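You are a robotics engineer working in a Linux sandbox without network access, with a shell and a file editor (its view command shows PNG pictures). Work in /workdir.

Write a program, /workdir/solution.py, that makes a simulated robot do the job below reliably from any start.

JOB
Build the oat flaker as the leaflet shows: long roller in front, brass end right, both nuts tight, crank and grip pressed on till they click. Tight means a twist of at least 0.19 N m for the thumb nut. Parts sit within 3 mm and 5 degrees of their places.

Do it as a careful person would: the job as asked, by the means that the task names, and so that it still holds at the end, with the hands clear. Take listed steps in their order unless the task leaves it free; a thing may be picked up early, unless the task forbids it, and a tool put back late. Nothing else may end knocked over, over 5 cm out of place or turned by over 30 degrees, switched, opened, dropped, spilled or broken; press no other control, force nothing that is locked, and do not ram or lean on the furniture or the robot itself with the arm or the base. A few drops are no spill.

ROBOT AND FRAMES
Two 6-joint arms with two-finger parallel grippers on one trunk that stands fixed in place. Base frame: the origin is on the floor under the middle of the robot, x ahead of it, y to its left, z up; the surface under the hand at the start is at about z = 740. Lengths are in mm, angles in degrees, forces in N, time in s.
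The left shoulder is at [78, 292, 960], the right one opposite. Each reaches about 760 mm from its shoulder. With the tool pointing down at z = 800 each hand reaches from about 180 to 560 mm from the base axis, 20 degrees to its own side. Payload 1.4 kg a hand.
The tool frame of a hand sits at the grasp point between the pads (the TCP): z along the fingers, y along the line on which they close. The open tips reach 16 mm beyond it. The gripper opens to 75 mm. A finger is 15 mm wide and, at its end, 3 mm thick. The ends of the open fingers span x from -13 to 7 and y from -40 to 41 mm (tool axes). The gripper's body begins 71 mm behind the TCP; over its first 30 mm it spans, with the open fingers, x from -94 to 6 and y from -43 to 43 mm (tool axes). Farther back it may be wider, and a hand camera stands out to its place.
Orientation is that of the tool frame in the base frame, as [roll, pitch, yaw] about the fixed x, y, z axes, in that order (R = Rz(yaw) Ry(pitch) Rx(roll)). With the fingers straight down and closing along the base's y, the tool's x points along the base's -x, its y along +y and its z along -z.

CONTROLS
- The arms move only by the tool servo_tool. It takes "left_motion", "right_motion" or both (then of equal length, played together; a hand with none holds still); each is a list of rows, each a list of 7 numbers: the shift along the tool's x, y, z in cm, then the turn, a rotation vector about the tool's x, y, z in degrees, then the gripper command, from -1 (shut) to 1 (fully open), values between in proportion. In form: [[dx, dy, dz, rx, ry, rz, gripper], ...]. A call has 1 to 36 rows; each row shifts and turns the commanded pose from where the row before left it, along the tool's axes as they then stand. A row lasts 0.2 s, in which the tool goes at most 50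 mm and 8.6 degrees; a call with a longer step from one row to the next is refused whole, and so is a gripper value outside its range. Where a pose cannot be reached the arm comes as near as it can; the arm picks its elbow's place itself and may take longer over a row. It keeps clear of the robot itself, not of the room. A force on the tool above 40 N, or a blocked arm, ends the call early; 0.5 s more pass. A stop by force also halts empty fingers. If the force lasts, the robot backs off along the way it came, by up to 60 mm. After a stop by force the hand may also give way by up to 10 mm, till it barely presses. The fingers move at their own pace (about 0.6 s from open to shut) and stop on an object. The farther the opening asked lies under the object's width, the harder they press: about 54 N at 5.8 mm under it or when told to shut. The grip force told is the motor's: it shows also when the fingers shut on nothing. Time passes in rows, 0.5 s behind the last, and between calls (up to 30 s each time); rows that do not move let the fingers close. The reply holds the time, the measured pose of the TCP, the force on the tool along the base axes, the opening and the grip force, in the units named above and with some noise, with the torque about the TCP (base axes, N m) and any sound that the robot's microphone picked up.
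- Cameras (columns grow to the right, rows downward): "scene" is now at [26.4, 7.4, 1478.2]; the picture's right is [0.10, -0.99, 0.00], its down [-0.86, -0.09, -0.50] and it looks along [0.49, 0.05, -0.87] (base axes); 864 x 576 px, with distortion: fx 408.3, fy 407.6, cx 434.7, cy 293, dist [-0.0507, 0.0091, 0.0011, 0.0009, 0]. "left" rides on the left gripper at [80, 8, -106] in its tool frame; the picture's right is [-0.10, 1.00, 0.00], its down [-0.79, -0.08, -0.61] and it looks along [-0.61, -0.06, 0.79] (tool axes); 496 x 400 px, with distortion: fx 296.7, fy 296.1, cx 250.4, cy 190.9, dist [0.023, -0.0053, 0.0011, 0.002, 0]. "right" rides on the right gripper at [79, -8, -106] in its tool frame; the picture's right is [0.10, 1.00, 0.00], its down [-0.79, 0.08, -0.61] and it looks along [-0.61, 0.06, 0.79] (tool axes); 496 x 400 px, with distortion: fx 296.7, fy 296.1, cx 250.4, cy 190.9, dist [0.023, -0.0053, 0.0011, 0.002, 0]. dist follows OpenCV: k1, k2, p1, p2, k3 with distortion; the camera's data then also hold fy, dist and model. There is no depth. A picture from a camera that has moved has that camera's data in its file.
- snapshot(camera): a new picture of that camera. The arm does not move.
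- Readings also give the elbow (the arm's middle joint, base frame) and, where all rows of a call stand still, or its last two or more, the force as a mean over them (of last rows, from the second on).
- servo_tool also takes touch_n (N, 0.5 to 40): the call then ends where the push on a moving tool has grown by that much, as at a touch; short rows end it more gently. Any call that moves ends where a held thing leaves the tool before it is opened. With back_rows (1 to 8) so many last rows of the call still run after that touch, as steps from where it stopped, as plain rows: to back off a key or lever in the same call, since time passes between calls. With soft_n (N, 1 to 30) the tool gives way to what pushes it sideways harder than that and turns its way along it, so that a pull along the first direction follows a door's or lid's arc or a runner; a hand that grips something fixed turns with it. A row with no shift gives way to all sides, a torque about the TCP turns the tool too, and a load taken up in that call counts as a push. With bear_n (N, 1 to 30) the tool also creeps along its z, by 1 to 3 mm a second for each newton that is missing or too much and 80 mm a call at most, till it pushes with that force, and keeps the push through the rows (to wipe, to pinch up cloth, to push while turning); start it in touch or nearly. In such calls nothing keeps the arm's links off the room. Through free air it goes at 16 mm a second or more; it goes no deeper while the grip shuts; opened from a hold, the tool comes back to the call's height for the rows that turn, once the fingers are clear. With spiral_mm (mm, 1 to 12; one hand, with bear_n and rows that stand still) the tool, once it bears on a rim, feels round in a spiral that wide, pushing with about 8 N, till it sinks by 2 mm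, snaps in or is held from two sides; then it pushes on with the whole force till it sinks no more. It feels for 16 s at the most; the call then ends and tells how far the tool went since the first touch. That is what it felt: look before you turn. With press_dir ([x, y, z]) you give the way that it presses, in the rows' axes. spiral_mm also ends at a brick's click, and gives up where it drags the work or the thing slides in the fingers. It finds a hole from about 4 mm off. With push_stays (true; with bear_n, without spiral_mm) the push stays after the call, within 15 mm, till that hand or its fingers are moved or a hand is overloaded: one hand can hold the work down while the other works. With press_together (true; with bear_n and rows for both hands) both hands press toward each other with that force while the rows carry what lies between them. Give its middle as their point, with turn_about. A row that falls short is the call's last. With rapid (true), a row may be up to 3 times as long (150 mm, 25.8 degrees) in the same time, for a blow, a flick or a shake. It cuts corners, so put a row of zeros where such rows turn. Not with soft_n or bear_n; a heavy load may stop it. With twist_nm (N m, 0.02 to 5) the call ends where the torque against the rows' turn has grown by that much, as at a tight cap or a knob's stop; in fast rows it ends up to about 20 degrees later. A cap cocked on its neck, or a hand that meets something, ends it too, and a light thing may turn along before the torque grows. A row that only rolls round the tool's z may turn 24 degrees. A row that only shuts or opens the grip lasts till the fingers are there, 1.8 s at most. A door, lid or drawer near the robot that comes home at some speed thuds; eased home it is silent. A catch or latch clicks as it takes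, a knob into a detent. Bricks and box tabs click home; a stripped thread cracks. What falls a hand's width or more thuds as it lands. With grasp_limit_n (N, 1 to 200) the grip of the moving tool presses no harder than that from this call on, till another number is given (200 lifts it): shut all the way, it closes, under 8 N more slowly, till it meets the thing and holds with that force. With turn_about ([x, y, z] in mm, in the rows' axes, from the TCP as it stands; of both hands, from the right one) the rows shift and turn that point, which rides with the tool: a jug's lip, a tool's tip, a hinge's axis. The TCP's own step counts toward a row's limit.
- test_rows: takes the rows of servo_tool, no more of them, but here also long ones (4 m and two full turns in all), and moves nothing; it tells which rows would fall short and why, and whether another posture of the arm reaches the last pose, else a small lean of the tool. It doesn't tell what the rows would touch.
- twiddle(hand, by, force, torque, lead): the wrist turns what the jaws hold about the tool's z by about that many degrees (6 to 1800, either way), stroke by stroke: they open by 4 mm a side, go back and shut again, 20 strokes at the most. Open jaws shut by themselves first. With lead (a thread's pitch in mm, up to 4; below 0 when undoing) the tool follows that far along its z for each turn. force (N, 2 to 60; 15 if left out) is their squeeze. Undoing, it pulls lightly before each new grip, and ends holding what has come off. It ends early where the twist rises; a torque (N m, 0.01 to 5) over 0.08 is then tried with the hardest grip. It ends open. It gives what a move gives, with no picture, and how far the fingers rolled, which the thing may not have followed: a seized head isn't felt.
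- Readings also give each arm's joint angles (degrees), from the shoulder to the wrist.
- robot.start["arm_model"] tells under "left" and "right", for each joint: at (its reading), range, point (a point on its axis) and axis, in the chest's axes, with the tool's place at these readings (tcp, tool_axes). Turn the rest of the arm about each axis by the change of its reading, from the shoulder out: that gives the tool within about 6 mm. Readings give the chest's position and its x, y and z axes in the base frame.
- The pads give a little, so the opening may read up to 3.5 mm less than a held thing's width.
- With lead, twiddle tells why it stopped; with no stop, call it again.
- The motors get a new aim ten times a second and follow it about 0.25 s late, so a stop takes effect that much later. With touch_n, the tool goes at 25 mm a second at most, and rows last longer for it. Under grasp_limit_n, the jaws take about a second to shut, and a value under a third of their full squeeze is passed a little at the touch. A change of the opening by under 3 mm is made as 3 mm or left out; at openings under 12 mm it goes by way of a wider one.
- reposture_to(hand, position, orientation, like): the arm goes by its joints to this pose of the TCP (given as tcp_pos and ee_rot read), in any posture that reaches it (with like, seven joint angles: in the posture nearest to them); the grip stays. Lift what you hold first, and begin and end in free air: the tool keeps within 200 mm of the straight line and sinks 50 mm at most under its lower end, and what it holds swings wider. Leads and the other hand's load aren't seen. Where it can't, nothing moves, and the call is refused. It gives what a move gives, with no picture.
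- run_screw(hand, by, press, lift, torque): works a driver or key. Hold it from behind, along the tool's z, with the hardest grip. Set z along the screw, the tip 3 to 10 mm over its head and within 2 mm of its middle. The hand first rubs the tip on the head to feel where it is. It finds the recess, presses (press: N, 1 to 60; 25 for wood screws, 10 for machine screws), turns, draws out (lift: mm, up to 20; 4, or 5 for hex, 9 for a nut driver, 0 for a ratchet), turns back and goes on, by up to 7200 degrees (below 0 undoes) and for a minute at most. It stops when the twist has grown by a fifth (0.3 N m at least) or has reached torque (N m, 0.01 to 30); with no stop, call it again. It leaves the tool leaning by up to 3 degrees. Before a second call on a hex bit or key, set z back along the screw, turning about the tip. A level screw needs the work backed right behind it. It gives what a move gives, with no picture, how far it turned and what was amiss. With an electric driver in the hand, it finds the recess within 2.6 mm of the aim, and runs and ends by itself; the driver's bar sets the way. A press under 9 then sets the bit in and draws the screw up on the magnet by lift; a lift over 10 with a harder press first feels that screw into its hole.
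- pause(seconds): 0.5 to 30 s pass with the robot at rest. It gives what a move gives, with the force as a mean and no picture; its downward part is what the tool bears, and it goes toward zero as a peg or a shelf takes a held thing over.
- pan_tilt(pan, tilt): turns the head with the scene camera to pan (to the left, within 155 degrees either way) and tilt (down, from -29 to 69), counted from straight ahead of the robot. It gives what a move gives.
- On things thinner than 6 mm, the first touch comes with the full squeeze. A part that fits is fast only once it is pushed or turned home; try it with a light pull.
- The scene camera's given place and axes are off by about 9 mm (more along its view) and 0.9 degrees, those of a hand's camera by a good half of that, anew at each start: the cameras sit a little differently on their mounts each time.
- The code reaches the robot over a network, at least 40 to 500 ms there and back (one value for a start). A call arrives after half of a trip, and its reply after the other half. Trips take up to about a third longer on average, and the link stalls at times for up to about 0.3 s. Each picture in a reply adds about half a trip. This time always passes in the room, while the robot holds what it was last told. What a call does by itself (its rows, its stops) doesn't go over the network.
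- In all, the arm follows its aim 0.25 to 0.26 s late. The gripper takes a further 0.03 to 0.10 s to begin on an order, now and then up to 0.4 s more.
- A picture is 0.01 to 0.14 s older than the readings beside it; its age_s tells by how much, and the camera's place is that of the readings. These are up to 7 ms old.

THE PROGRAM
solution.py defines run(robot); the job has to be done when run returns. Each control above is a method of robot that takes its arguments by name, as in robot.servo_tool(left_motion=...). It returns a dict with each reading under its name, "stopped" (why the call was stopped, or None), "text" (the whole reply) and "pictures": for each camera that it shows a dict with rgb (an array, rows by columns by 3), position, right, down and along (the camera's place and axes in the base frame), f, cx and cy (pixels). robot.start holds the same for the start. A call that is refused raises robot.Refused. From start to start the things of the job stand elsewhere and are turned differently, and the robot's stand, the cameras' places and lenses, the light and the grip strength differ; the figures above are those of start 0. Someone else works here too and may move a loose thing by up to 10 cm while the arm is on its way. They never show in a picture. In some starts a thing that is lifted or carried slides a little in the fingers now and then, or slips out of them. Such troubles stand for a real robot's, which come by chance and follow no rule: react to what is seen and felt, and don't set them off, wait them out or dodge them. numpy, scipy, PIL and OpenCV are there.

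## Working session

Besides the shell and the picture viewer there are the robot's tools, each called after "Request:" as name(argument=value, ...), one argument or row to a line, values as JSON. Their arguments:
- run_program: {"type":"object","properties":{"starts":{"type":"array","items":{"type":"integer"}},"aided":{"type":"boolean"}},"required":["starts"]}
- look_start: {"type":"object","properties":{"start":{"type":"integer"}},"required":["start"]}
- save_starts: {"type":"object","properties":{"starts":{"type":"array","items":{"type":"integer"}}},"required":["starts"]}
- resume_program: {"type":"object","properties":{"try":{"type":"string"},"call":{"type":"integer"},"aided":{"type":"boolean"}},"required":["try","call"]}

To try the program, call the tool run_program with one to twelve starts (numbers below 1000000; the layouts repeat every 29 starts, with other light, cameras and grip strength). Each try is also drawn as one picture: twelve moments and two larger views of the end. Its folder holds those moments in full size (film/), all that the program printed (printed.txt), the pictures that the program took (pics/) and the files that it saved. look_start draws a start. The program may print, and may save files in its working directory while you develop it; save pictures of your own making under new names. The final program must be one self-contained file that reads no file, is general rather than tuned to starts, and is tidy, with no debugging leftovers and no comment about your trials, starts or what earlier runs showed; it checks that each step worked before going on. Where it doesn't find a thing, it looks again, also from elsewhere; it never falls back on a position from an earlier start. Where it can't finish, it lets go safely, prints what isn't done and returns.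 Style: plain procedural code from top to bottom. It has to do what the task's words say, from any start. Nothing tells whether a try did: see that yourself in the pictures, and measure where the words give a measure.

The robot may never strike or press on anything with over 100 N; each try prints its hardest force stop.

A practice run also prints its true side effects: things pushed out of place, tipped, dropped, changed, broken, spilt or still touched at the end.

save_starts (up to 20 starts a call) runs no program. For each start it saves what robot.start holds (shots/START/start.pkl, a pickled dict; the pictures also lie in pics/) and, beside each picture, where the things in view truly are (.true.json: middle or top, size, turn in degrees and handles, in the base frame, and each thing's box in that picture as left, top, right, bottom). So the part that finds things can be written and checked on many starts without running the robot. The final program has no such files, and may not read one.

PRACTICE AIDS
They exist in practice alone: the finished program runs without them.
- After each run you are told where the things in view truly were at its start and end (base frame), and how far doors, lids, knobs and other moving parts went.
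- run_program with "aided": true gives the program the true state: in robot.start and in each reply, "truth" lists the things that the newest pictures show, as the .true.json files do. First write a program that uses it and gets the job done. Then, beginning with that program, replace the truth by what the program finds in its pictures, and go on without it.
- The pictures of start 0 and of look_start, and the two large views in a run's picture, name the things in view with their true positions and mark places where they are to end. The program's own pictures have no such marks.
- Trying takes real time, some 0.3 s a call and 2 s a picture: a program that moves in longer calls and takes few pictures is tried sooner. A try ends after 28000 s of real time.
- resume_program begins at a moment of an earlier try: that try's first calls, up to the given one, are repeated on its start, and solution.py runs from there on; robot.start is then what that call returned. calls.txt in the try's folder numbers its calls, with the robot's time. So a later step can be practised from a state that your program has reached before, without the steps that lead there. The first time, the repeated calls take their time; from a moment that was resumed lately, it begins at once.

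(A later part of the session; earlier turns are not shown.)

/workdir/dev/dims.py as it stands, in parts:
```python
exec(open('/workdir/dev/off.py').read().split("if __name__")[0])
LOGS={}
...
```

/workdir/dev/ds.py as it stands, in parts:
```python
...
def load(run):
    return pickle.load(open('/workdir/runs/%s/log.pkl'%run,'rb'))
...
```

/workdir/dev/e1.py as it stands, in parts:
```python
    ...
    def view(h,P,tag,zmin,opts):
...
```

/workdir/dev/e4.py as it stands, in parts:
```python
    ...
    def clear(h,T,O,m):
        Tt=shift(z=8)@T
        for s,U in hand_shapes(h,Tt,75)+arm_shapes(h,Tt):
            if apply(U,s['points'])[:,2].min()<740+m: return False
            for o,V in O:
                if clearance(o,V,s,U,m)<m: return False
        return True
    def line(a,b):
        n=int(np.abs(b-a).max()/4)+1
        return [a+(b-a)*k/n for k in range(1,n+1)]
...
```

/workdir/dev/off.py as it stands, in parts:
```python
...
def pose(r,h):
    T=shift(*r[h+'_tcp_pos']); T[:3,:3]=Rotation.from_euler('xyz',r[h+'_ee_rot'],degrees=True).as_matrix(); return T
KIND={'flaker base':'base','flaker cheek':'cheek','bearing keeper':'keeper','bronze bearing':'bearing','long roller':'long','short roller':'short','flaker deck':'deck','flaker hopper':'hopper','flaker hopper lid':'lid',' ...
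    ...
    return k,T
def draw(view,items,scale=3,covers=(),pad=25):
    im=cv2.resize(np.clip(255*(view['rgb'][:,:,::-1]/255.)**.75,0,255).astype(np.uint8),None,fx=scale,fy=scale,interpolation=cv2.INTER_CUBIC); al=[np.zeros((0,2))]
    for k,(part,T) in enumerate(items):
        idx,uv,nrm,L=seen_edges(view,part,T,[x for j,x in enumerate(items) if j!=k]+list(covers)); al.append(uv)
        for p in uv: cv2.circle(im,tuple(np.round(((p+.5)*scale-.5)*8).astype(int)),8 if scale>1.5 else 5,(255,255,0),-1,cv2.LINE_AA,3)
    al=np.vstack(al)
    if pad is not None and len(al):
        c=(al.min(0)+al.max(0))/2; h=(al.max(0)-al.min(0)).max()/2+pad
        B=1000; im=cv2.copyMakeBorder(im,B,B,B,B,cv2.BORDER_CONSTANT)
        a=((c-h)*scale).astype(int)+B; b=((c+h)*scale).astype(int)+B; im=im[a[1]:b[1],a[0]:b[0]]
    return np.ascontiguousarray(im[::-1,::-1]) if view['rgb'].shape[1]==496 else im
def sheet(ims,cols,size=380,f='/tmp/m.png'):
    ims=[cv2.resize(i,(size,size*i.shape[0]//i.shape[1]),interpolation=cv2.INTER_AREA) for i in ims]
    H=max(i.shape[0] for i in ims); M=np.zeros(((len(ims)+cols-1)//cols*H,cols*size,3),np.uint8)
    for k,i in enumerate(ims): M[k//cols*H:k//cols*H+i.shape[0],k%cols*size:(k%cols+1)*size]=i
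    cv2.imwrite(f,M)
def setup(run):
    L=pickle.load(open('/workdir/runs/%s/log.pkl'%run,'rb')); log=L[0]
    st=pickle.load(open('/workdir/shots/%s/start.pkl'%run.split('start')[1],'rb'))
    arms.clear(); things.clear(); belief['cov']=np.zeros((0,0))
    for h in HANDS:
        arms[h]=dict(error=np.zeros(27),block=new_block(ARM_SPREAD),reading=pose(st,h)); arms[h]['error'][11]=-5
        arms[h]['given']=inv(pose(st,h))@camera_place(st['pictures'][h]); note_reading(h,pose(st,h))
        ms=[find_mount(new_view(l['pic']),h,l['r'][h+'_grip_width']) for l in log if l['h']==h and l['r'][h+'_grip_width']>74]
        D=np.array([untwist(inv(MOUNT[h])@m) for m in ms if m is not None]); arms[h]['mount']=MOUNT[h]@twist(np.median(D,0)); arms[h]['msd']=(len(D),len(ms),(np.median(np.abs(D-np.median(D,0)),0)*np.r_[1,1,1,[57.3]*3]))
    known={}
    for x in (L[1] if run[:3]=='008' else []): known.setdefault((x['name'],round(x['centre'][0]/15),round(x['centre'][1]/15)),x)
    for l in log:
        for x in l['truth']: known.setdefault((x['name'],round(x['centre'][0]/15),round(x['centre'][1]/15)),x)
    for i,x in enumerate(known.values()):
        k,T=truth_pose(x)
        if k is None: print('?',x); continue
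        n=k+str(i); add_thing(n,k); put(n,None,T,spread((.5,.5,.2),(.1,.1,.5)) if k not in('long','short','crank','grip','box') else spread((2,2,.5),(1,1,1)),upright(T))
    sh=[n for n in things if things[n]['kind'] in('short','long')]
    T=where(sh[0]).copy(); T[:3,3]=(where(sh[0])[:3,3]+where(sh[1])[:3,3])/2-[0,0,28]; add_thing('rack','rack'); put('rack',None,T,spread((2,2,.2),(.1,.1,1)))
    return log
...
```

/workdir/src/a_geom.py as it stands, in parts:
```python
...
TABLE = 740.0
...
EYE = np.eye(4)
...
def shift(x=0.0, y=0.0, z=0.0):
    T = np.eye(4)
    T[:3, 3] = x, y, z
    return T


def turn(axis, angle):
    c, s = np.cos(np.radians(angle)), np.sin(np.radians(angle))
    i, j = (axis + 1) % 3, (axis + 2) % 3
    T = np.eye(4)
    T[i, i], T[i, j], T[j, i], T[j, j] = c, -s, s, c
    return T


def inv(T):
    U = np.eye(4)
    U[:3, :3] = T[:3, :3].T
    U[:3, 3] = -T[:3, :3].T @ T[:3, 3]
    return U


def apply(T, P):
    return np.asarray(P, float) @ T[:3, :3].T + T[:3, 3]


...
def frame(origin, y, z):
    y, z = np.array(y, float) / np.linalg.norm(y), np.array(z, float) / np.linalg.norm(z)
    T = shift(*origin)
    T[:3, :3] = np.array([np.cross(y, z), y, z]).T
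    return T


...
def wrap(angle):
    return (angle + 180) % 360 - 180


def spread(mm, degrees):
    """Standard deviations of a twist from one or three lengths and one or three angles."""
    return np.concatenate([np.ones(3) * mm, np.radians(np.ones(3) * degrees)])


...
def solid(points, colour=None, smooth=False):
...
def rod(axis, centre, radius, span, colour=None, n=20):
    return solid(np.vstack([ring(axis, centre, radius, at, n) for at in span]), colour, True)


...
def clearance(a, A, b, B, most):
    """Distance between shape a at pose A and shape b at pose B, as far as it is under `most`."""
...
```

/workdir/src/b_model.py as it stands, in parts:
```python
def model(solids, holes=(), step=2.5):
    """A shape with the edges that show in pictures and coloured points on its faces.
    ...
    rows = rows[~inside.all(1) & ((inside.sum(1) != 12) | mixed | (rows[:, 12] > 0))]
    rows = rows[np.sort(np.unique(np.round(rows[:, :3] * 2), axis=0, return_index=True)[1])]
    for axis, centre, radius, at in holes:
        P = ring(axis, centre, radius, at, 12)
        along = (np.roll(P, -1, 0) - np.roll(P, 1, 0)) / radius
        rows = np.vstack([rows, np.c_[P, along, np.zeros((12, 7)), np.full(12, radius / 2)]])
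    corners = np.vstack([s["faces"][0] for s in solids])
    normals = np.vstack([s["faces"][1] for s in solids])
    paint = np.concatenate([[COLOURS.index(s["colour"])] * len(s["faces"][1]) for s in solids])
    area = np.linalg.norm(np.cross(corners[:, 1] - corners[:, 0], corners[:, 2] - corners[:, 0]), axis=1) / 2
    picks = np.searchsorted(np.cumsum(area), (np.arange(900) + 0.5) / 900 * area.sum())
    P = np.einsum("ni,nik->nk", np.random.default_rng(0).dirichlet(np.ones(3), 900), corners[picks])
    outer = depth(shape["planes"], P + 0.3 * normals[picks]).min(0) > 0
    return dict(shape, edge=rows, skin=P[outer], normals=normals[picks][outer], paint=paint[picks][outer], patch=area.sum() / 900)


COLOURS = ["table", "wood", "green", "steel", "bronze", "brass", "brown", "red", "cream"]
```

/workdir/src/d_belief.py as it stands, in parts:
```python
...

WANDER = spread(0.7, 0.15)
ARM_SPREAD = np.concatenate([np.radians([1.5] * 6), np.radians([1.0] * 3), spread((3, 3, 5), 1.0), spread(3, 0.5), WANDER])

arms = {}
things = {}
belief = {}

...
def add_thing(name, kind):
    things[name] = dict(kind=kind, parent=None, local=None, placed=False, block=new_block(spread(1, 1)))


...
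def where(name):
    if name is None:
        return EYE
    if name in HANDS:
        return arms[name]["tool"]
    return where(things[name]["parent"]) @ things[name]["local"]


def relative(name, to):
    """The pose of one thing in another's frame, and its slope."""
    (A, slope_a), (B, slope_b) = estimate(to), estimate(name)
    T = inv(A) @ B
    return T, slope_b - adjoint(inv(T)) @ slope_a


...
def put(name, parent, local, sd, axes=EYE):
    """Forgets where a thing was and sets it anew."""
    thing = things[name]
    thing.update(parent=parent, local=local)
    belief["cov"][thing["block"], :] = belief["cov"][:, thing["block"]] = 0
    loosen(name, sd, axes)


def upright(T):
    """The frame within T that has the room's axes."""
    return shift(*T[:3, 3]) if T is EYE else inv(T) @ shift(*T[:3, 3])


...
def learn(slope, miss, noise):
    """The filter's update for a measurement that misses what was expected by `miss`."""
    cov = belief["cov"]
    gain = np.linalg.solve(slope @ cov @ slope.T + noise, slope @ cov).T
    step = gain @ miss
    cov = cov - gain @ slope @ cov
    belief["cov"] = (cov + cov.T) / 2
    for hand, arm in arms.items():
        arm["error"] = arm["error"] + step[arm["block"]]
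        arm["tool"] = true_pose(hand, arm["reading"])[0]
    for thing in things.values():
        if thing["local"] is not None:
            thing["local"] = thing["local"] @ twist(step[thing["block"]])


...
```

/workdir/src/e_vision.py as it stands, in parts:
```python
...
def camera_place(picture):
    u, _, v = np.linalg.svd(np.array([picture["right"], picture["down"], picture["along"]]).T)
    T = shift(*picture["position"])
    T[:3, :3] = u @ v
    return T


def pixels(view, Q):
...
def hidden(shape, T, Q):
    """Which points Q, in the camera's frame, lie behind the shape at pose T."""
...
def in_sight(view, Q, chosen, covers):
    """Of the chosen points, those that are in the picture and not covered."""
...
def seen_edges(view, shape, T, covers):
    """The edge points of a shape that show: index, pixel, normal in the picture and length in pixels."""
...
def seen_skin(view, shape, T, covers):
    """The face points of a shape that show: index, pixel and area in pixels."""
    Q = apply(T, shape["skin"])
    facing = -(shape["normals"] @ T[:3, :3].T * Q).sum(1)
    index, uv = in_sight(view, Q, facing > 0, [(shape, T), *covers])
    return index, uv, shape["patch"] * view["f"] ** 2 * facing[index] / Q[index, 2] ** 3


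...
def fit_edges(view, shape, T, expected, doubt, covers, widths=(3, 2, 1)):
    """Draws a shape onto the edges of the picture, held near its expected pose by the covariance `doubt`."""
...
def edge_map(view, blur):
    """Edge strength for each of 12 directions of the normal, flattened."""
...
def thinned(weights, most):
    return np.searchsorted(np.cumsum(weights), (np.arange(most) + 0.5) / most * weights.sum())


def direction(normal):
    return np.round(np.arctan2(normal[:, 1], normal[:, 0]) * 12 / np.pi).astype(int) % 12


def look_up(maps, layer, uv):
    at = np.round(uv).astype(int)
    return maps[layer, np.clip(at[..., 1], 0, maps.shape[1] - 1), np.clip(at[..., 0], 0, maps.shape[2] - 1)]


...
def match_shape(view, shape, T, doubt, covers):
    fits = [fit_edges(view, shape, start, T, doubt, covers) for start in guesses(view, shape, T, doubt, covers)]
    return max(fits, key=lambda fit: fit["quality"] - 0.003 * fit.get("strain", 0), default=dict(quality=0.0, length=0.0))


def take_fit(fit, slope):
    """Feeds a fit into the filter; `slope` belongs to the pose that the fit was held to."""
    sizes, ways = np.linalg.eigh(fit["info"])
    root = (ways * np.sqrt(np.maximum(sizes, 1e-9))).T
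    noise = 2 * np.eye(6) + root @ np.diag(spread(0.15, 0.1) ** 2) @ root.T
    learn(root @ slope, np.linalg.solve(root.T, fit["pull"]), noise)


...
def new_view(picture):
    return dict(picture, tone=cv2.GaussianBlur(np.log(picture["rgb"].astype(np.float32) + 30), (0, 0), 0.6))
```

View /tmp/m.png

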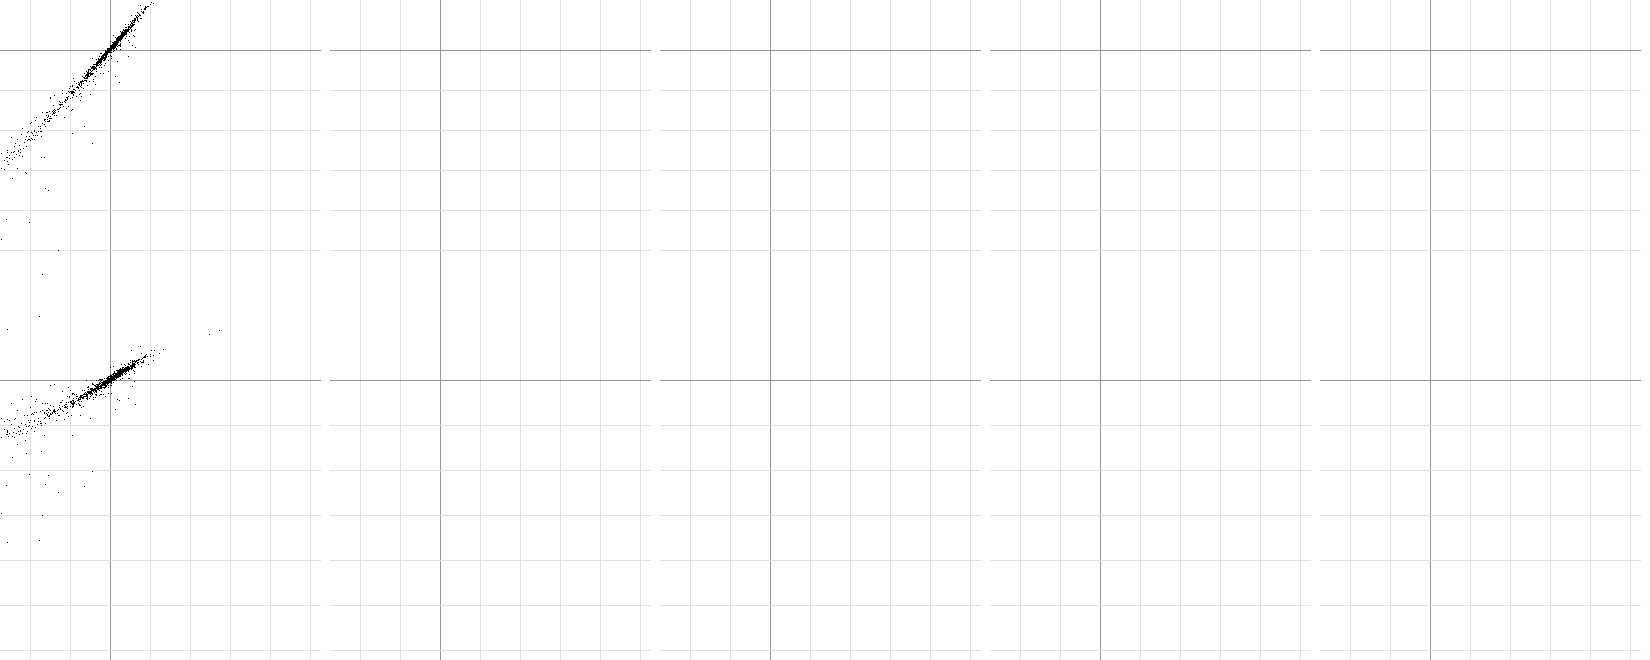

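```bash
cd /workdir && python - <<'E'
import pickle,numpy as np,cv2
C=pickle.load(open('/tmp/colours.pkl','rb')); 
img=np.full((2*300,5*330,3),255,np.uint8)
cols=dict(table=(0,0,0),wood=(0,160,255),green=(0,160,0),steel=(200,100,100),bronze=(0,60,160),brass=(0,200,0),brown=(120,0,120),red=(0,0,255),cream=(255,100,255))
groups=[('table','cream','green'),('wood','steel'),('bronze',),('brass','red'),('brown',)]
for g,G in enumerate(groups):
  for i in range(-4,11,2):
    cv2.line(img,(int(g*330+110+i*20),0),(int(g*330+110+i*20),660),(225,225,225) if i else (150,150,150))
  for i in range(0,11,2): cv2.line(img,(g*330,int(50+i*20)),(g*330+320,int(50+i*20)),(225,225,225) if i else (150,150,150))
  for i in range(0,6): cv2.line(img,(g*330,int(350+i*45)),(g*330+320,int(350+i*45)),(225,225,225) if i else (150,150,150))
  for k in G[::-1]:
      X=np.vstack([np.vstack(C[key]) for key in C if isinstance(key,str) and key.split(':')[0]==k]); X=X[np.random.default_rng(0).integers(len(X),size=2500)]
      for r,l,b in X[:,:3]:
        a=r-l;b=b-l
        for p in ((g*330+110+a*200,50-b*200),(g*330+110+a*200,350-l*90)):
            if 0<p[0]<1650 and 0<p[1]<600: img[int(p[1]),int(p[0])]=cols[k]
cv2.imwrite('/tmp/m.png',img)
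E
```

```text
(no output)
```

View /tmp/m.png

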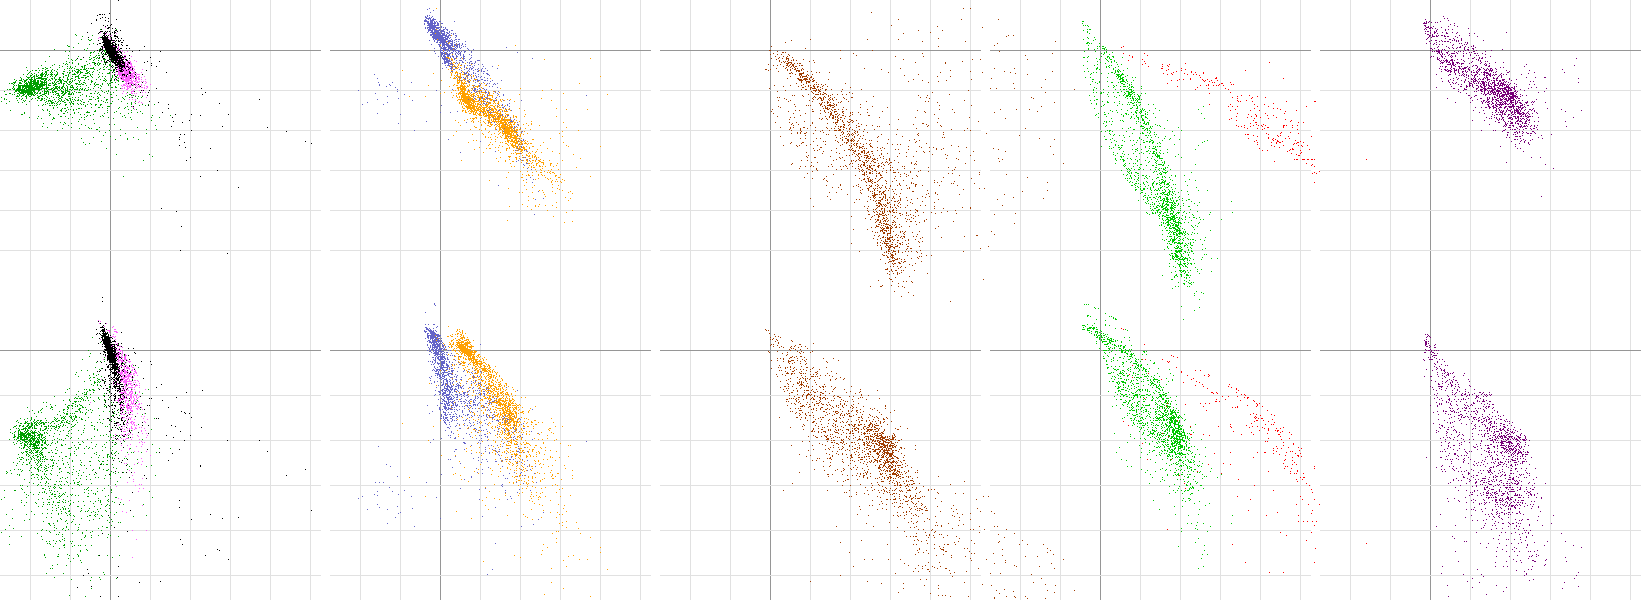

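```bash
cd /workdir && python - <<'E'
import re
s=open('src/b_model.py').read()
s=s.replace('''COLOURS = ["table", "wood", "green", "steel", "bronze", "brass", "brown", "red", "cream"]
''','').rstrip()+'\n'
s=s.replace('COLOURS.index(s["colour"])','list(PALETTE).index(s["colour"])')
s=s.replace('patch=area.sum() / 900)','patch=area.sum() / 900,\n                sights={})')
pal='''

# Each material's colours beside the table's: a tolerance and a line of (log R/G, log B/G, log G) from lit to shaded.
PALETTE = dict(cream=(0.06, (0.02, -0.04, 0.15), (0.08, -0.14, -0.3), (0.12, -0.17, -1.2)),
               steel=(0.09, (-0.06, 0.14, 0.25), (0.03, -0.02, -0.6), (0.2, -0.2, -1.1)),
               wood=(0.1, (0.11, -0.23, 0.12), (0.33, -0.38, -0.65), (0.6, -0.7, -1.6), (0.6, -0.4, -2.3)),
               green=(0.13, (-0.2, -0.1, -0.45), (-0.42, -0.2, -1.0), (-0.15, -0.15, -2.2)),
               bronze=(0.19, (0.3, -0.3, -0.6), (0.5, -0.55, -1.0), (0.62, -1.05, -1.3), (0.85, -0.6, -2.1), (0.6, 0.0, -2.8)),
               brass=(0.13, (0.08, -0.33, 0.05), (0.3, -0.7, -0.7), (0.42, -1.1, -1.2), (0.4, -0.7, -1.9)),
               brown=(0.13, (0.2, -0.08, -0.7), (0.4, -0.27, -1.1), (0.4, -0.22, -1.8), (0.2, 0.0, -2.6)),
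               red=(0.16, (0.42, -0.12, -0.25), (0.8, -0.35, -0.8), (1.1, -0.55, -1.5), (1.1, -0.2, -2.4)))
'''
open('src/b_model.py','w').write(pal+s)
s=open('src/d_belief.py').read()
a=s.index('WANDER ='); b=s.index('arms = {}')
s=s[:a]+'''WANDER = spread(0.6, 0.15)
ARM_SPREAD = np.concatenate([np.radians([0.4, 0.4, 0.3, 1.9, 1.3, 1.9]), np.radians([0.4, 0.3, 0.4]), spread(1.0, 0.25),
                             spread((7.5, 1.5, 1.2), (0.25, 0.4, 0.3)), WANDER])
ARM_USUAL = np.zeros(27)
ARM_USUAL[[1, 3, 17, 19]] = np.radians(0.9), np.radians(-0.5), 1.3, np.radians(-1.0)

'''+s[b:]
s=s.replace('''    return shift(*T[:3, 3]) if T is EYE else inv(T) @ shift(*T[:3, 3])''','''    return inv(T) @ shift(*T[:3, 3])''')
open('src/d_belief.py','w').write(s)
E
cat > src/c_parts.py <<'E'


# ------------------------------------------------------------------ the parts
# Each part has the axes of the finished flaker: x to the right, y to the back, z up.

BOTH = (-1, 1)
X, Y, Z = np.eye(3)


def span(side, a, b):
    return sorted((side * a, side * b))


def walls(levels, thick, colour):
    """A square funnel through levels of (height, half length, half width)."""
    found = []
    for pair in zip(levels, levels[1:]):
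        for s in BOTH:
            for along in BOTH:
                found.append(solid([((s, u)[::along][0] * (x - d), (s, u)[::along][1] * (y - d), z)
                                    for z, x, y in pair for d in (0, thick) for u in BOTH], colour))
    return found


def resting(shape, down):
    """The pose in which a shape lies on z = 0, over the origin, with about this side down."""
    planes = ConvexHull(shape["points"]).equations
    way = -(planes[:, :3] @ shape["centre"] + planes[:, 3]) / np.maximum(planes[:, :3] @ down, 1e-9)
    up = -down if shape["spin"] is not None else -planes[way.argmin(), :3]
    T = inv(frame(shape["centre"], np.cross(up, X if abs(up[0]) < 0.7 else Y), up))
    return shift(z=-apply(T, shape["points"])[:, 2].min()) @ T


def flat(width, axis, *centres):
    """Places where two parallel faces can be pinched."""
    return [(np.array(centre, float), axis, width) for centre in centres]


def around(width, axis, *centres, angles=range(0, 180, 15)):
    """Places where something round can be pinched from all sides."""
    return [(np.array(centre, float), apply(turn(axis, a), np.eye(3)[(axis + 2) % 3]), width) for centre in centres for a in angles]


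def part(solids, holes=(), centre=None, downs=(-Z,), spin=None, twin=None, pinches=(), step=2.5):
    """`downs`: sides it may lie on, the usual first. `spin`: axis it is round about. `twin`: axis of a half turn that changes nothing."""
    shape = model(solids, holes, step)
    shape.update(centre=shape["mid"] if centre is None else np.array(centre, float), spin=spin, pinches=pinches,
                 twins=[EYE] if twin is None else [EYE, turn(twin, 180)])
    return dict(shape, rests=[resting(shape, down) for down in downs])


def roller(end, **more):
    solids = [rod(0, (0, 0), 18, (-30.8, 30.8), "steel"), *[rod(0, (0, 0), 3.9, span(s, 30.8, 72), "steel") for s in BOTH], *end]
    shape = part(solids, centre=(0, 0, 0), spin=0, pinches=around(36, 0, (0, 0, 0), (-16, 0, 0), (16, 0, 0)), **more)
    return dict(shape, rests=[shift(z=28), shift(z=18)])


PARTS = dict(
    base=part([box(88.2, 68.8, (0, 12.7), "green"), box(35.6, 68.3, (12.7, 18.7), "wood"),
               *[box(span(s, 54.4, 87.9), 68.3, (12.7, 18.7), "wood") for s in BOTH],
               *[box(span(s, 35.6, 54.4), span(t, 55.3, 68.3), (12.7, 18.7), "wood") for s in BOTH for t in BOTH],
               box(29.5, (51, 60.4), (18.7, 30.1), "wood"), *[rod(2, (45 * s, 0), 2.85, (12.7, 148), "steel") for s in BOTH]],
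              centre=(0, 0, 15), pinches=around(6, 2, *[(45 * s, 0, z) for s in BOTH for z in (125, 95)])),
    cheek=part([box(8.9, 55, (0, 75), "wood"), box(8.9, 10.2, (75, 105), "wood"),
                *[box(8.9, span(s, 27, 55), (75, 105), "wood") for s in BOTH]], [(2, (0, 0), 3.5, 105)],
               downs=(-Z, X, Y, Z), twin=2,
               pinches=flat(18, X, *[(0, y, z) for y in (-40, -20, 0, 20, 40) for z in (15, 40, 62)], (0, 0, 90), (0, -41, 90), (0, 41, 90))
               + flat(28, Y, (0, -41, 92), (0, 41, 92)) + flat(20.4, Y, (0, 0, 92))),
    bearing=part([box(12.6, 4.3, (0, 7.7), "bronze"), *[box(12.6, span(s, 4.3, 7.83), (0, 30), "bronze") for s in BOTH],
                  *[box(span(s, 9.5, 12.6), span(t, 7.83, 11.05), (0, 30), "bronze") for s in BOTH for t in BOTH]],
                 downs=(-Z, X, Y, Z), twin=2, step=1.5,
                 pinches=flat(25.2, X, (0, 0, 15), (0, 0, 20)) + flat(22.1, Y, (0, 0, 15)) + flat(30, Z, (0, 0, 15))),
    short=roller([], twin=2),
    long=roller([rod(0, (0, 0), 3.9, (72, 98), "brass")]),
    keeper=part([box(8.95, 55, (13.3, 25), "brown"), *[box(8.9, span(s, 14.85, 22.45), (0, 13.3), "brown") for s in BOTH]],
                [(2, (0, 0), 3.5, 25)], centre=(0, 0, 17), downs=(-Z, X, Z), twin=2,
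                pinches=flat(18, X, *[(0, y, 19) for y in (-48, -38, -19, 0, 19, 38, 48)]) + flat(11.7, Z, (0, -38, 19), (0, 0, 19), (0, 38, 19))
                + around(21, 1, *[(0, y, 19) for y in (-47, -35, 0, 35, 47)], angles=(30, 45, 60, 120, 135, 150))),
    deck=part([*[box(span(s, 23.5, 60), 55, (0, 7.7), "green") for s in BOTH], *[box(23.5, span(s, 17.6, 55), (0, 7.7), "green") for s in BOTH]],
              [(2, (45 * s, 0), 3.7, 7.7) for s in BOTH], twin=2,
              pinches=flat(36.5, X, *[(41.75 * s, y, 4.5) for s in BOTH for y in (-9, 0, 9)])
              + flat(37.4, Y, *[(x, 36.3 * s, 4.5) for s in BOTH for x in (-13, 0, 13)])),
    nut=part([rod(2, (0, 0), 12.25, (0, 16), "brass")], downs=(-Z, X), spin=2, step=1.5,
             pinches=around(24.5, 2, (0, 0, 9)) + flat(16, Z, (0, 0, 8))),
    crank=part([rod(0, (0, 0), 11, (0, 15.4), "red"), box((0, 9.65), 7.25, (-71, -7), "red"), rod(0, (0, -62.7), 3.7, (9.65, 27.8), "steel")],
               [(0, (0, 0), 5.3, 0)], centre=(7, 0, -27), downs=(Y, -Y, -X, X),
               pinches=flat(15.4, X, (7.7, 0, 0)) + flat(9.65, X, (4.8, 0, -24), (4.8, 0, -40)) + flat(22, Y, (7.7, 0, 0)) + flat(14.5, Y, (4.8, 0, -30))),
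    grip=part([rod(0, (0, 0), 10, (0, 45), "brown")], downs=(-X, -Z), spin=0, step=2.0, pinches=around(20, 0, (23, 0, 0), (33, 0, 0))),
    hopper=part(walls([(0, 21.2, 16), (6.5, 21.2, 16)], 3, "cream") + walls([(6.5, 24.7, 18.5), (24.1, 24.7, 18.5), (70.1, 48, 43), (88, 48, 43)], 3, "cream"),
                centre=(0, 0, 53), downs=(-Z, X, Y, Z), twin=2,
                pinches=flat(3, X, *[(46.5 * s, y, 80) for s in BOTH for y in (-24, 0, 24)]) + flat(3, Y, *[(x, 41.5 * s, 80) for s in BOTH for x in (-28, 0, 28)])
                + flat(49.4, X, (0, 0, 14)) + flat(37, Y, (0, 0, 14))),
    lid=part([box(44.3, 39.3, (0, 7.5), "wood"), box(50, 45, (7.5, 13.2), "wood"), rod(2, (0, 0), 7.6, (13.2, 23.9), "brown"),
              rod(2, (0, 0), 10.9, (23.9, 34), "brown")], centre=(0, 0, 9), twin=2, pinches=around(21.8, 2, (0, 0, 28))),
    box=part([box(35, 50.1, (0, 3.4), "wood"), *walls([(3.4, 35, 50.1), (45, 35, 50.1)], 3.85, "wood"),
              rod(1, (0, 26), 5, (-59.3, -50.1), "brown"), rod(1, (0, 26), 7.7, (-67.8, -59.3), "brown")], centre=(0, -3, 18), downs=(-Z, X, -X),
             pinches=flat(3.85, X, *[(33.1 * s, y, 35) for s in BOTH for y in (-30, 0, 30)]) + flat(3.85, Y, (0, 48.2, 35), (0, -48.2, 40))
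             + around(15.4, 1, (0, -63.5, 26))),
    rack=part([box(52, 49.5, (0, 4), "wood"), *[box(span(s, 42, 52), y, z, "wood") for s in BOTH
                                                 for y, z in ((49.5, (4, 24)), (31.4, (24, 30)), ((40.6, 49.5), (24, 30)), ((-49.5, -40.6), (24, 30)))]], twin=2),
    leaflet=part([solid([(x, y + d, z) for x in (-218.5, 218.5) for y, z in ((0, 0), (155, 268.5)) for d in (0, 3)], "cream")], centre=(0, 1.5, 1), step=8.0))
PARTS["leaflet"]["rests"] = [EYE]
E
cat > src/f_find.py <<'E'


# ------------------------------------------------------------------ finding things

def colour_table():
    """How well each quantised colour suits each material."""
    grid = np.stack(np.meshgrid(*[np.arange(64)] * 3, indexing="ij"), -1).reshape(-1, 3) * TONE_STEP + TONE_LOW
    grid, table = (grid * (1, 1, 0.25)).astype(np.float32), []
    for tolerance, *line in PALETTE.values():
        line, away = np.array(line, np.float32) * (1, 1, 0.25), np.inf
        for a, b in zip(line, line[1:]):
            share = np.clip((grid - a) @ (b - a) / ((b - a) @ (b - a)), 0, 1)
            away = np.minimum(away, np.linalg.norm(grid - a - share[:, None] * (b - a), axis=1))
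        table.append(1 / (1 + (away / tolerance / 1.3) ** 6))
    return np.array(table, np.float32).reshape(-1, 64, 64, 64)


TONE_LOW, TONE_STEP = np.array([-0.6, -1.3, -3.0]), np.array([0.028, 0.027, 0.056])
SUITS = colour_table()
TABLE_CELLS = np.array([(x, y, TABLE) for x in range(270, 680, 12) for y in range(-480, 600, 12)], float)


def camera_of(view):
    return where(view["rides"]) @ view["mount"]


def covers_for(view, skip=None):
    """All that may hide a thing in a picture, in the camera's frame."""
    back = inv(camera_of(view))
    known = [(PARTS[thing["kind"]], back @ where(name)) for name, thing in things.items()
             if name != skip and thing["kind"] and thing["found"]]
    return [(shape, T) for shape, T in view["shades"] + known if apply(T, shape["mid"])[2] > -shape["radius"]]


def covered(view, skip=None):
    """The mask of the pixels that show something known, with the picture's border."""
    mask = np.ones(view["rgb"].shape[:2], np.uint8)
    mask[1:-1, 1:-1] = 0
    for shape, T in covers_for(view, skip):
        for s in shape["solids"]:
            Q = apply(T, s["points"])
            if Q[:, 2].min() > 5:
                cv2.fillConvexPoly(mask, cv2.convexHull(np.round(pixels(view, Q)).astype(np.int32)), 1)
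    return mask[None] > 0


def colour_maps(view):
    """How well each pixel suits each material, judged against the bare table."""
    if "colours" not in view:
        tone = np.log(cv2.GaussianBlur(view["rgb"].astype(np.float32), (0, 0), 0.6) + 10)
        Q = apply(inv(camera_of(view)), TABLE_CELLS)
        uv = in_sight(view, Q, True, [])[1]
        uv = np.round(uv[~look_up(covered(view), 0, uv)]).astype(int)
        if len(uv) > 25 or view["rides"] not in belief["white"]:
            bare = tone[uv[:, 1], uv[:, 0]] if len(uv) else tone.reshape(-1, 3)
            belief["white"][view["rides"]] = np.median(bare[bare[:, 2] >= np.percentile(bare[:, 2], 30)], axis=0)
        tone -= belief["white"][view["rides"]]
        tone = np.stack([tone[..., 0] - tone[..., 1], tone[..., 2] - tone[..., 1], tone[..., 1]], -1)
        a, b, c = np.moveaxis(np.clip((tone - TONE_LOW) / TONE_STEP + 0.5, 0, 63).astype(int), -1, 0)
        view["colours"] = SUITS[:, a, b, c]
    return view["colours"]


def sight(shape, eye):
    """A few edge and face points of a shape that show from about this place."""
    eye = eye - shape["mid"]
    far = np.linalg.norm(eye)
    key = (*np.round(eye / far * 5), np.round(np.log2(far)))
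    if key not in shape["sights"]:
        T, edge = shift(*-eye - shape["mid"]), shape["edge"]
        Q = apply(T, edge[:, :3])
        shows = ((edge[:, 6:9] * Q).sum(1) * (edge[:, 9:12] * Q).sum(1) < 0) | (edge[:, 12] == 0)
        shows[shows] = ~hidden(shape, T, Q[shows])
        edges = thinned(shows * edge[:, 13] * np.linalg.norm(np.cross(edge[:, 3:6], Q), axis=1), 60)
        Q = apply(T, shape["skin"][::3])
        faces = 3 * thinned(np.maximum(-(shape["normals"][::3] * Q).sum(1), 0) * ~hidden(shape, T, Q), 24)
        shape["sights"][key] = edge[edges, :3], edge[edges, 3:6], shape["skin"][faces], shape["paint"][faces]
    return shape["sights"][key]


def sweep(view, shape, rest, middle, reach, mask):
    """Scores a shape lying in this way all over a part of the table. Returns the best poses with their scores."""
    back, eye = inv(camera_of(view)), camera_of(view)[:3, 3]
    far = max(np.linalg.norm(eye - middle), 150)
    pitch = max(shape["radius"] / 14, 1.5 * far / view["f"])
    edges, colours = edge_map(view, int(np.clip(round(pitch * view["f"] / far / 2.2), 1, 5))), colour_maps(view)
    steps = np.arange(-reach, reach, pitch)
    cells = np.stack(np.meshgrid(steps + middle[0], steps + middle[1], [middle[2]]), -1).reshape(-1, 3)
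    cells = cells[(cells[:, 0] > 200) & (cells[:, 0] < 860) & (np.linalg.norm(cells - middle, axis=1) < reach)]
    Q = apply(back, cells + apply(rest, shape["centre"]))
    index, uv = in_sight(view, Q, True, [])
    size = int(0.7 * shape["radius"] * view["f"] / far) + 1
    likely = cv2.blur(colours[np.unique(shape["paint"])].max(0) * ~mask[0], (size, size))
    cells = cells[index[look_up(likely[None], 0, uv) > 0.15]]
    upright_axis = [k for k in range(3) if abs(rest[2, k]) > 0.99]
    full = 1 if shape["spin"] in upright_axis else 180 if len(shape["twins"]) > 1 and 2 in upright_axis else 360
    yaws = np.arange(0, full, np.clip(np.degrees(1.3 * pitch / shape["radius"]), 4, 15))
    tiles, member = np.unique(np.round(cells / (far / 4)), axis=0, return_inverse=True)
    rows = []
    for tile in range(len(tiles)):
        spots = cells[member.ravel() == tile]
        centre, Q = spots.mean(0), apply(back, spots).astype(np.float32)[:, None]
        for yaw in yaws:
            T = turn(2, yaw) @ rest
            P, along, skin, paint = sight(shape, apply(inv(T), eye - centre))
            uv = pixels(view, Q + (apply(T, skin) @ back[:3, :3].T).astype(np.float32))
            blind = look_up(mask, 0, uv)
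            colour = np.where(blind, 0.4, look_up(colours, paint, uv)).mean(1)
            good = np.flatnonzero((colour > 0.45) & (blind.mean(1) < 0.75))
            if len(good):
                ends = pixels(view, apply(back @ shift(*centre) @ T, np.stack([P, P + along])))
                uv = pixels(view, Q[good] + (apply(T, P) @ back[:3, :3].T).astype(np.float32))
                edge = look_up(edges, direction((ends[1] - ends[0])[:, ::-1] * (-1, 1)), uv)
                score = np.where(look_up(mask, 0, uv), 0.15, edge).mean(1) * colour[good]
                rows += [(score[k], *spots[good[k]], yaw) for k in np.argsort(-score)[:6]]
    rows, best = np.array(rows).reshape(-1, 5), []
    while len(rows) and len(best) < 6:
        top = rows[rows[:, 0].argmax()]
        best.append((top[0], shift(*top[1:4]) @ turn(2, top[4]) @ rest))
        rows = rows[(np.linalg.norm(rows[:, 1:4] - top[1:4], axis=1) > 2.5 * pitch) | (np.abs(wrap(rows[:, 4] - top[4])) > 25)]
    return best


def judged(view, name, covers, search=True):
    """Fits a thing near where it is believed to be, and rates the fit by edges and colours."""
    shape = PARTS[things[name]["kind"]]
    T, slope = relative(name, view["rides"])
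    T, doubt = inv(view["mount"]) @ T, slope @ belief["cov"] @ slope.T
    fit = match_shape(view, shape, T, doubt, covers) if search else fit_edges(view, shape, T, T, doubt, covers, (4, 2.5, 1.5, 1))
    fit.update(slope=slope, merit=0.0)
    if fit["quality"] > 0:
        index, uv, area = seen_skin(view, shape, fit["pose"], covers)
        suits = look_up(colour_maps(view), shape["paint"][index], uv)
        fit.update(colour=suits @ area / (area.sum() + 1e-9), share=fit["length"] / (seen_edges(view, shape, fit["pose"], [])[3].sum() + 1e-9))
        fit["merit"] = fit["quality"] * min(1.0, fit["colour"] / 0.8) - 0.003 * fit["strain"]
    return fit


def lay(name, T, mm=4.0, degrees=6.0):
    """Believes a thing to lie on the table at about this pose."""
    put(name, None, T, spread((mm, mm, 0.3), (0.4, 0.4, degrees)), upright(T, PARTS[things[name]["kind"]]["centre"]))


def search(view, name, middle=(450, 50), reach=620, least=0.45):
    """Looks for a thing on the table round a place. Where it is not seen, the belief stays as it was."""
    thing, shape = things[name], PARTS[things[name]["kind"]]
    before, cov = dict(thing), belief["cov"].copy()
    mask, covers = covered(view, name), covers_for(view, name)
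    rests = shape["rests"][:None if thing["fell"] else 2 if shape["spin"] == 0 else 1]
    poses = [found for rest in rests for found in sweep(view, shape, rest, np.array([*middle[:2], TABLE]), reach, mask)]
    fits = []
    for _, T in sorted(poses, key=lambda found: -found[0])[:8]:
        lay(name, T)
        fit = judged(view, name, covers, search=False)
        if fit["merit"] > 0:
            seen = camera_of(view) @ fit["pose"]
            clash = any(clearance(shape, seen, other, camera_of(view) @ U, 0) < -5 for other, U in covers[len(view["shades"]):])
            fit["rank"] = -1 if clash else fit["merit"] - 0.2 * (1 - min(fit["share"], 1))
            fits.append((fit, T))
    fit, T = max(fits, key=lambda pair: pair[0]["rank"], default=(dict(rank=-1), None))
    thing.update(before)
    belief["cov"] = cov
    if fit["rank"] < least:
        return None
    lay(name, T)
    take_fit(fit, fit["slope"])
    thing["found"] = True
    return fit
E
python - <<'E'
s=open('/workdir/src/d_belief.py').read()
s=s.replace('''def upright(T):
    """The frame within T that has the room's axes."""
    return inv(T) @ shift(*T[:3, 3])''','''def upright(T, point):
    """The frame at a point within T that has the room's axes."""
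    return inv(T) @ shift(*apply(T, point))''')
s=s.replace('local=None, placed=False,','local=EYE, found=False, placed=False, fell=False,')
s=s.replace('''        if thing["local"] is not None:
            thing["local"] = thing''','''        thing["local"] = thing''')
s=s.replace('belief = {}','belief = dict(cov=np.zeros((0, 0)), white={})')
open('/workdir/src/d_belief.py','w').write(s)
E
cat > dev/base.py <<'E'
import pickle,sys,time,glob,json,os
for f in sorted(glob.glob('/workdir/src/[a-y]_*.py')): exec(compile(open(f).read(),f,'exec'))
from scipy.spatial.transform import Rotation
np.set_printoptions(precision=2,suppress=True,linewidth=200)
def pose(r,h):
    T=shift(*r[h+'_tcp_pos']); T[:3,:3]=Rotation.from_euler('xyz',r[h+'_ee_rot'],degrees=True).as_matrix(); return T
src=open('/workdir/dev/off.py').read(); exec(src[src.index('def draw'):src.index('def setup')])
E
cat > dev/t1.py <<'E'
exec(open('/workdir/dev/base.py').read())
ORDER=['base','deck','box','lid','hopper','leaflet','long','short','rack','cheek','cheek','crank','keeper','keeper','grip','nut','nut']+['bearing']*4
ims=[]
for run in sys.argv[1:]:
    log=pickle.load(open('/workdir/runs/%s/log.pkl'%run,'rb'))[0]; p=[l for l in log if l['h']=='scene'][0]['pic']
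    things.clear(); belief['cov']=np.zeros((0,0)); add_thing('scene',None); put('scene',None,camera_place(p),spread((6,6,9),.7))
    v=new_view(p); v.update(rides='scene',mount=EYE,shades=[]); out=[]; t0=time.time()
    for i,k in enumerate(ORDER):
        n=k+str(i); add_thing(n,k); t=time.time(); f=search(v,n,least=.2)
        out.append('%s %s %.1fs'%(k[:4],'-' if f is None else '%.2f/%.2f/%.2f'%(f['quality'],f['colour'],f['rank']),time.time()-t))
    print(run,'%.0fs'%(time.time()-t0),' | '.join(out))
    ims.append(draw(v,[(PARTS[t['kind']],inv(camera_of(v))@where(n)) for n,t in things.items() if t['found']],2,pad=None)[100:900,260:1500])
sheet(ims,1 if len(ims)<3 else 2,1240 if len(ims)<3 else 900)
E
export OMP_NUM_THREADS=1 OPENBLAS_NUM_THREADS=1; time python dev/t1.py 008_start0 008_start2
```

```text
008_start0 36s base 0.73/0.63/0.58 1.7s | deck 0.93/0.91/0.93 0.4s | box 0.76/0.89/0.76 1.2s | lid 0.64/0.93/0.64 0.6s | hopp 0.67/0.89/0.66 2.5s | leaf - 1.0s | long 0.79/0.88/0.79 10.7s | shor 0.71/0.84/0.71 7.8s | rack 0.60/0.68/0.46 0.4s | chee 0.75/0.87/0.75 0.3s | chee 0.70/0.79/0.69 0.3s | cran 0.52/0.76/0.49 5.4s | keep 0.92/0.79/0.91 0.5s | keep 0.91/0.73/0.83 0.5s | grip 0.73/0.65/0.59 0.9s | nut 0.85/0.80/0.85 0.1s | nut 0.81/0.76/0.76 0.1s | bear 0.73/0.92/0.73 0.4s | bear 0.66/0.92/0.66 0.4s | bear 0.73/0.90/0.73 0.4s | bear 0.64/0.86/0.64 0.4s
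008_start2 36s base 0.80/0.80/0.77 1.4s | deck 0.85/0.93/0.85 0.3s | box 0.84/0.92/0.83 1.3s | lid 0.67/0.94/0.66 0.7s | hopp 0.63/0.99/0.63 3.2s | leaf 0.30/0.72/0.27 1.1s | long 0.75/0.93/0.75 10.7s | shor 0.75/0.96/0.75 7.8s | rack 0.52/0.73/0.43 0.3s | chee 0.82/0.91/0.82 0.2s | chee 0.82/0.81/0.78 0.2s | cran 0.53/0.85/0.53 5.2s | keep 0.85/0.88/0.85 0.5s | keep 0.81/0.92/0.81 0.5s | grip 0.60/0.89/0.60 1.1s | nut 0.83/0.84/0.83 0.1s | nut 0.79/0.79/0.78 0.1s | bear 0.67/0.83/0.67 0.3s | bear 0.67/0.87/0.67 0.3s | bear 0.64/0.79/0.63 0.3s | bear 0.63/0.78/0.62 0.3s
real	1m13.620s
user	1m12.638s
sys	0m0.504s
```

View /tmp/m.png

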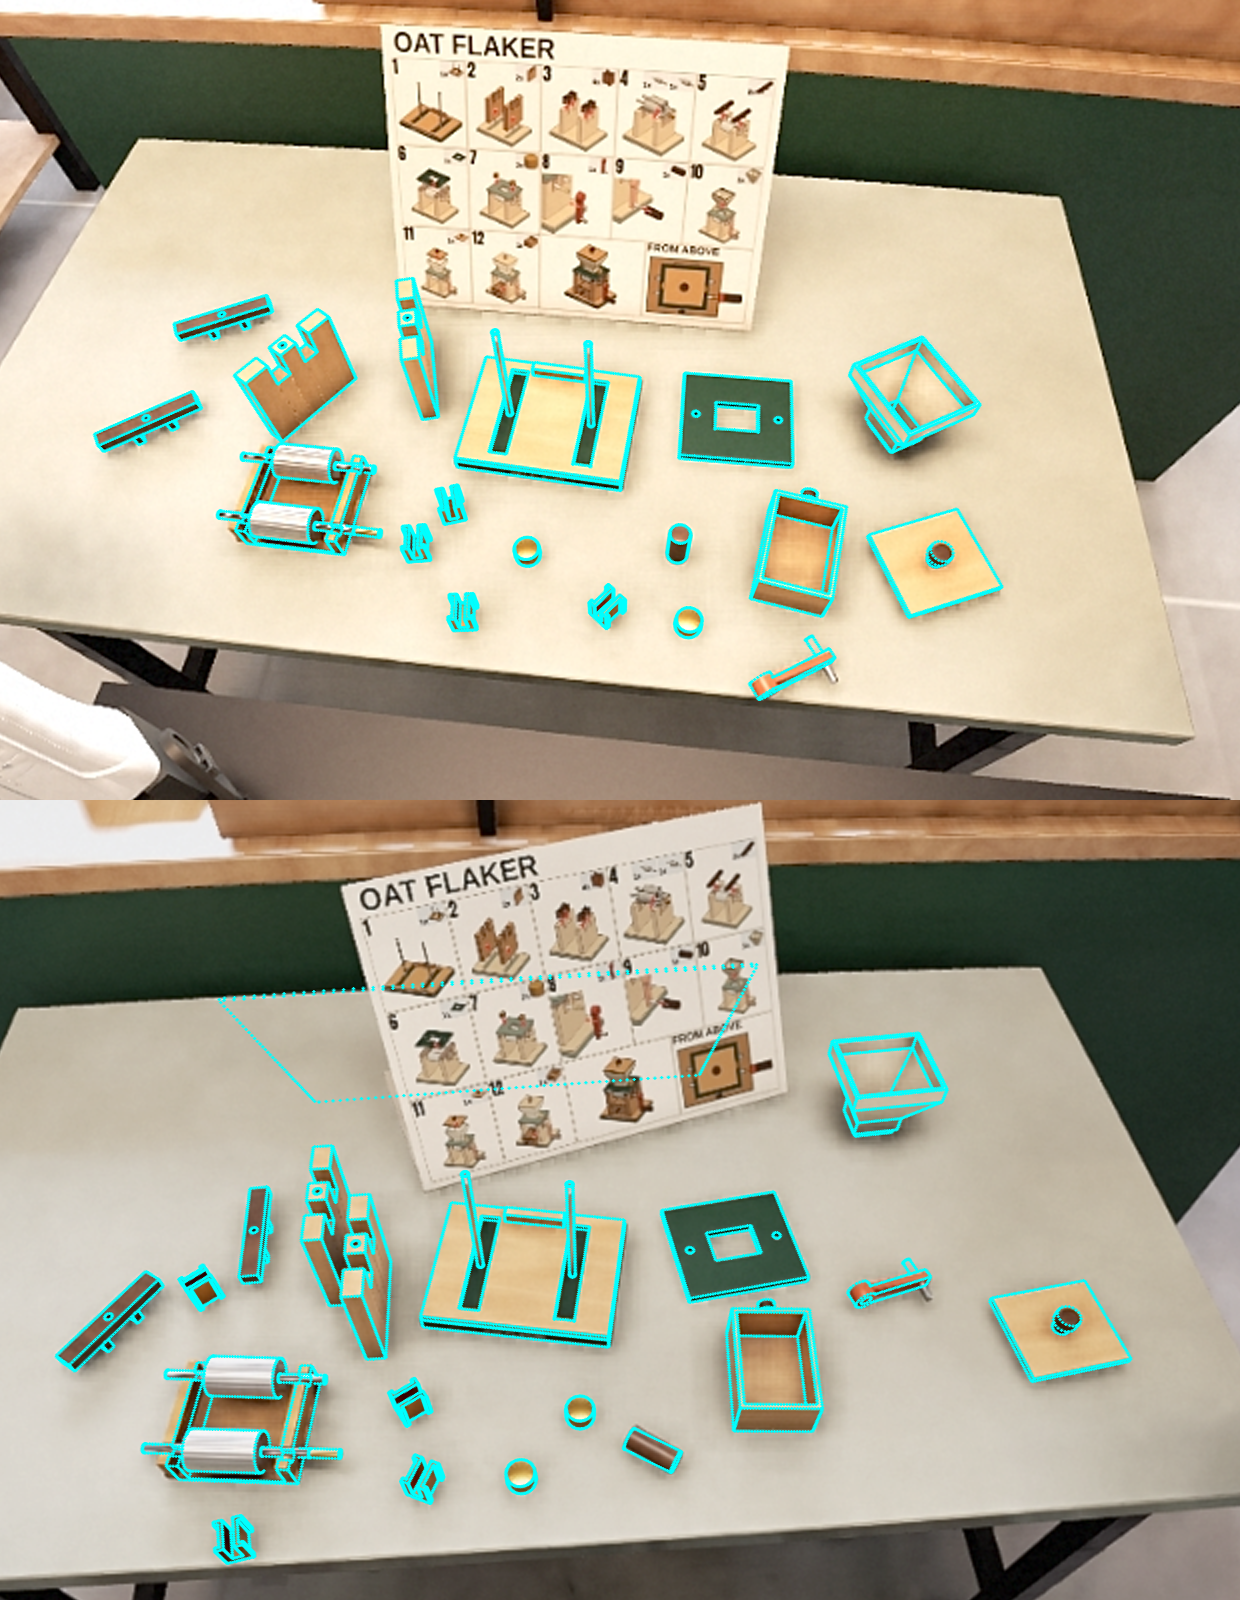

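```bash
cd /workdir && cat > /tmp/v.py <<'E'
exec(open('/workdir/dev/base.py').read())
from scipy.optimize import least_squares
D={'008_start0':[(381,25),(790,45),(752,330),None],'008_start2':[(341,85),(763,3),(789,292),(424,391)]}
V=[]
for run in D:
    log=pickle.load(open('/workdir/runs/%s/log.pkl'%run,'rb'))[0]; p=[l for l in log if l['h']=='scene'][0]['pic']; V.append(p)
def res(x):
    r=[]
    for i,(p,c) in enumerate(zip(V,D.values())):
        P=np.array([(-x[0],x[1],x[2]),(x[0],x[1],x[2]),(x[0],0,0),(-x[0],0,0)]); uv=pixels(p,apply(inv(camera_place(p))@shift(x[3+3*i],x[4+3*i],740)@turn(2,x[5+3*i]),P))
        r+=[u-((np.array(k)+(260,100))/2-.25) for u,k in zip(uv,c) if k]
    return np.ravel(r)
f=least_squares(res,[218,155,268,700,100,-90,700,0,-80]); print(f.x,f.fun)
ims=[]
for s in range(29):
    im=cv2.imread(glob.glob('/workdir/shots/%d/pics/*scene.png'%s)[0]); ims.append(im[20:300,230:650])
sheet(ims,6,270)
E
export OMP_NUM_THREADS=1 OPENBLAS_NUM_THREADS=1; python /tmp/v.py
```

```text
[206.1  144.1  259.99 674.79 113.28 -89.35 709.67 -50.05 -73.59] [ 1.51  1.08 -0.82  0.94 -0.74 -1.18 -1.2  -0.01  1.06 -1.91  0.33  0.64 -0.03  0.35]
```

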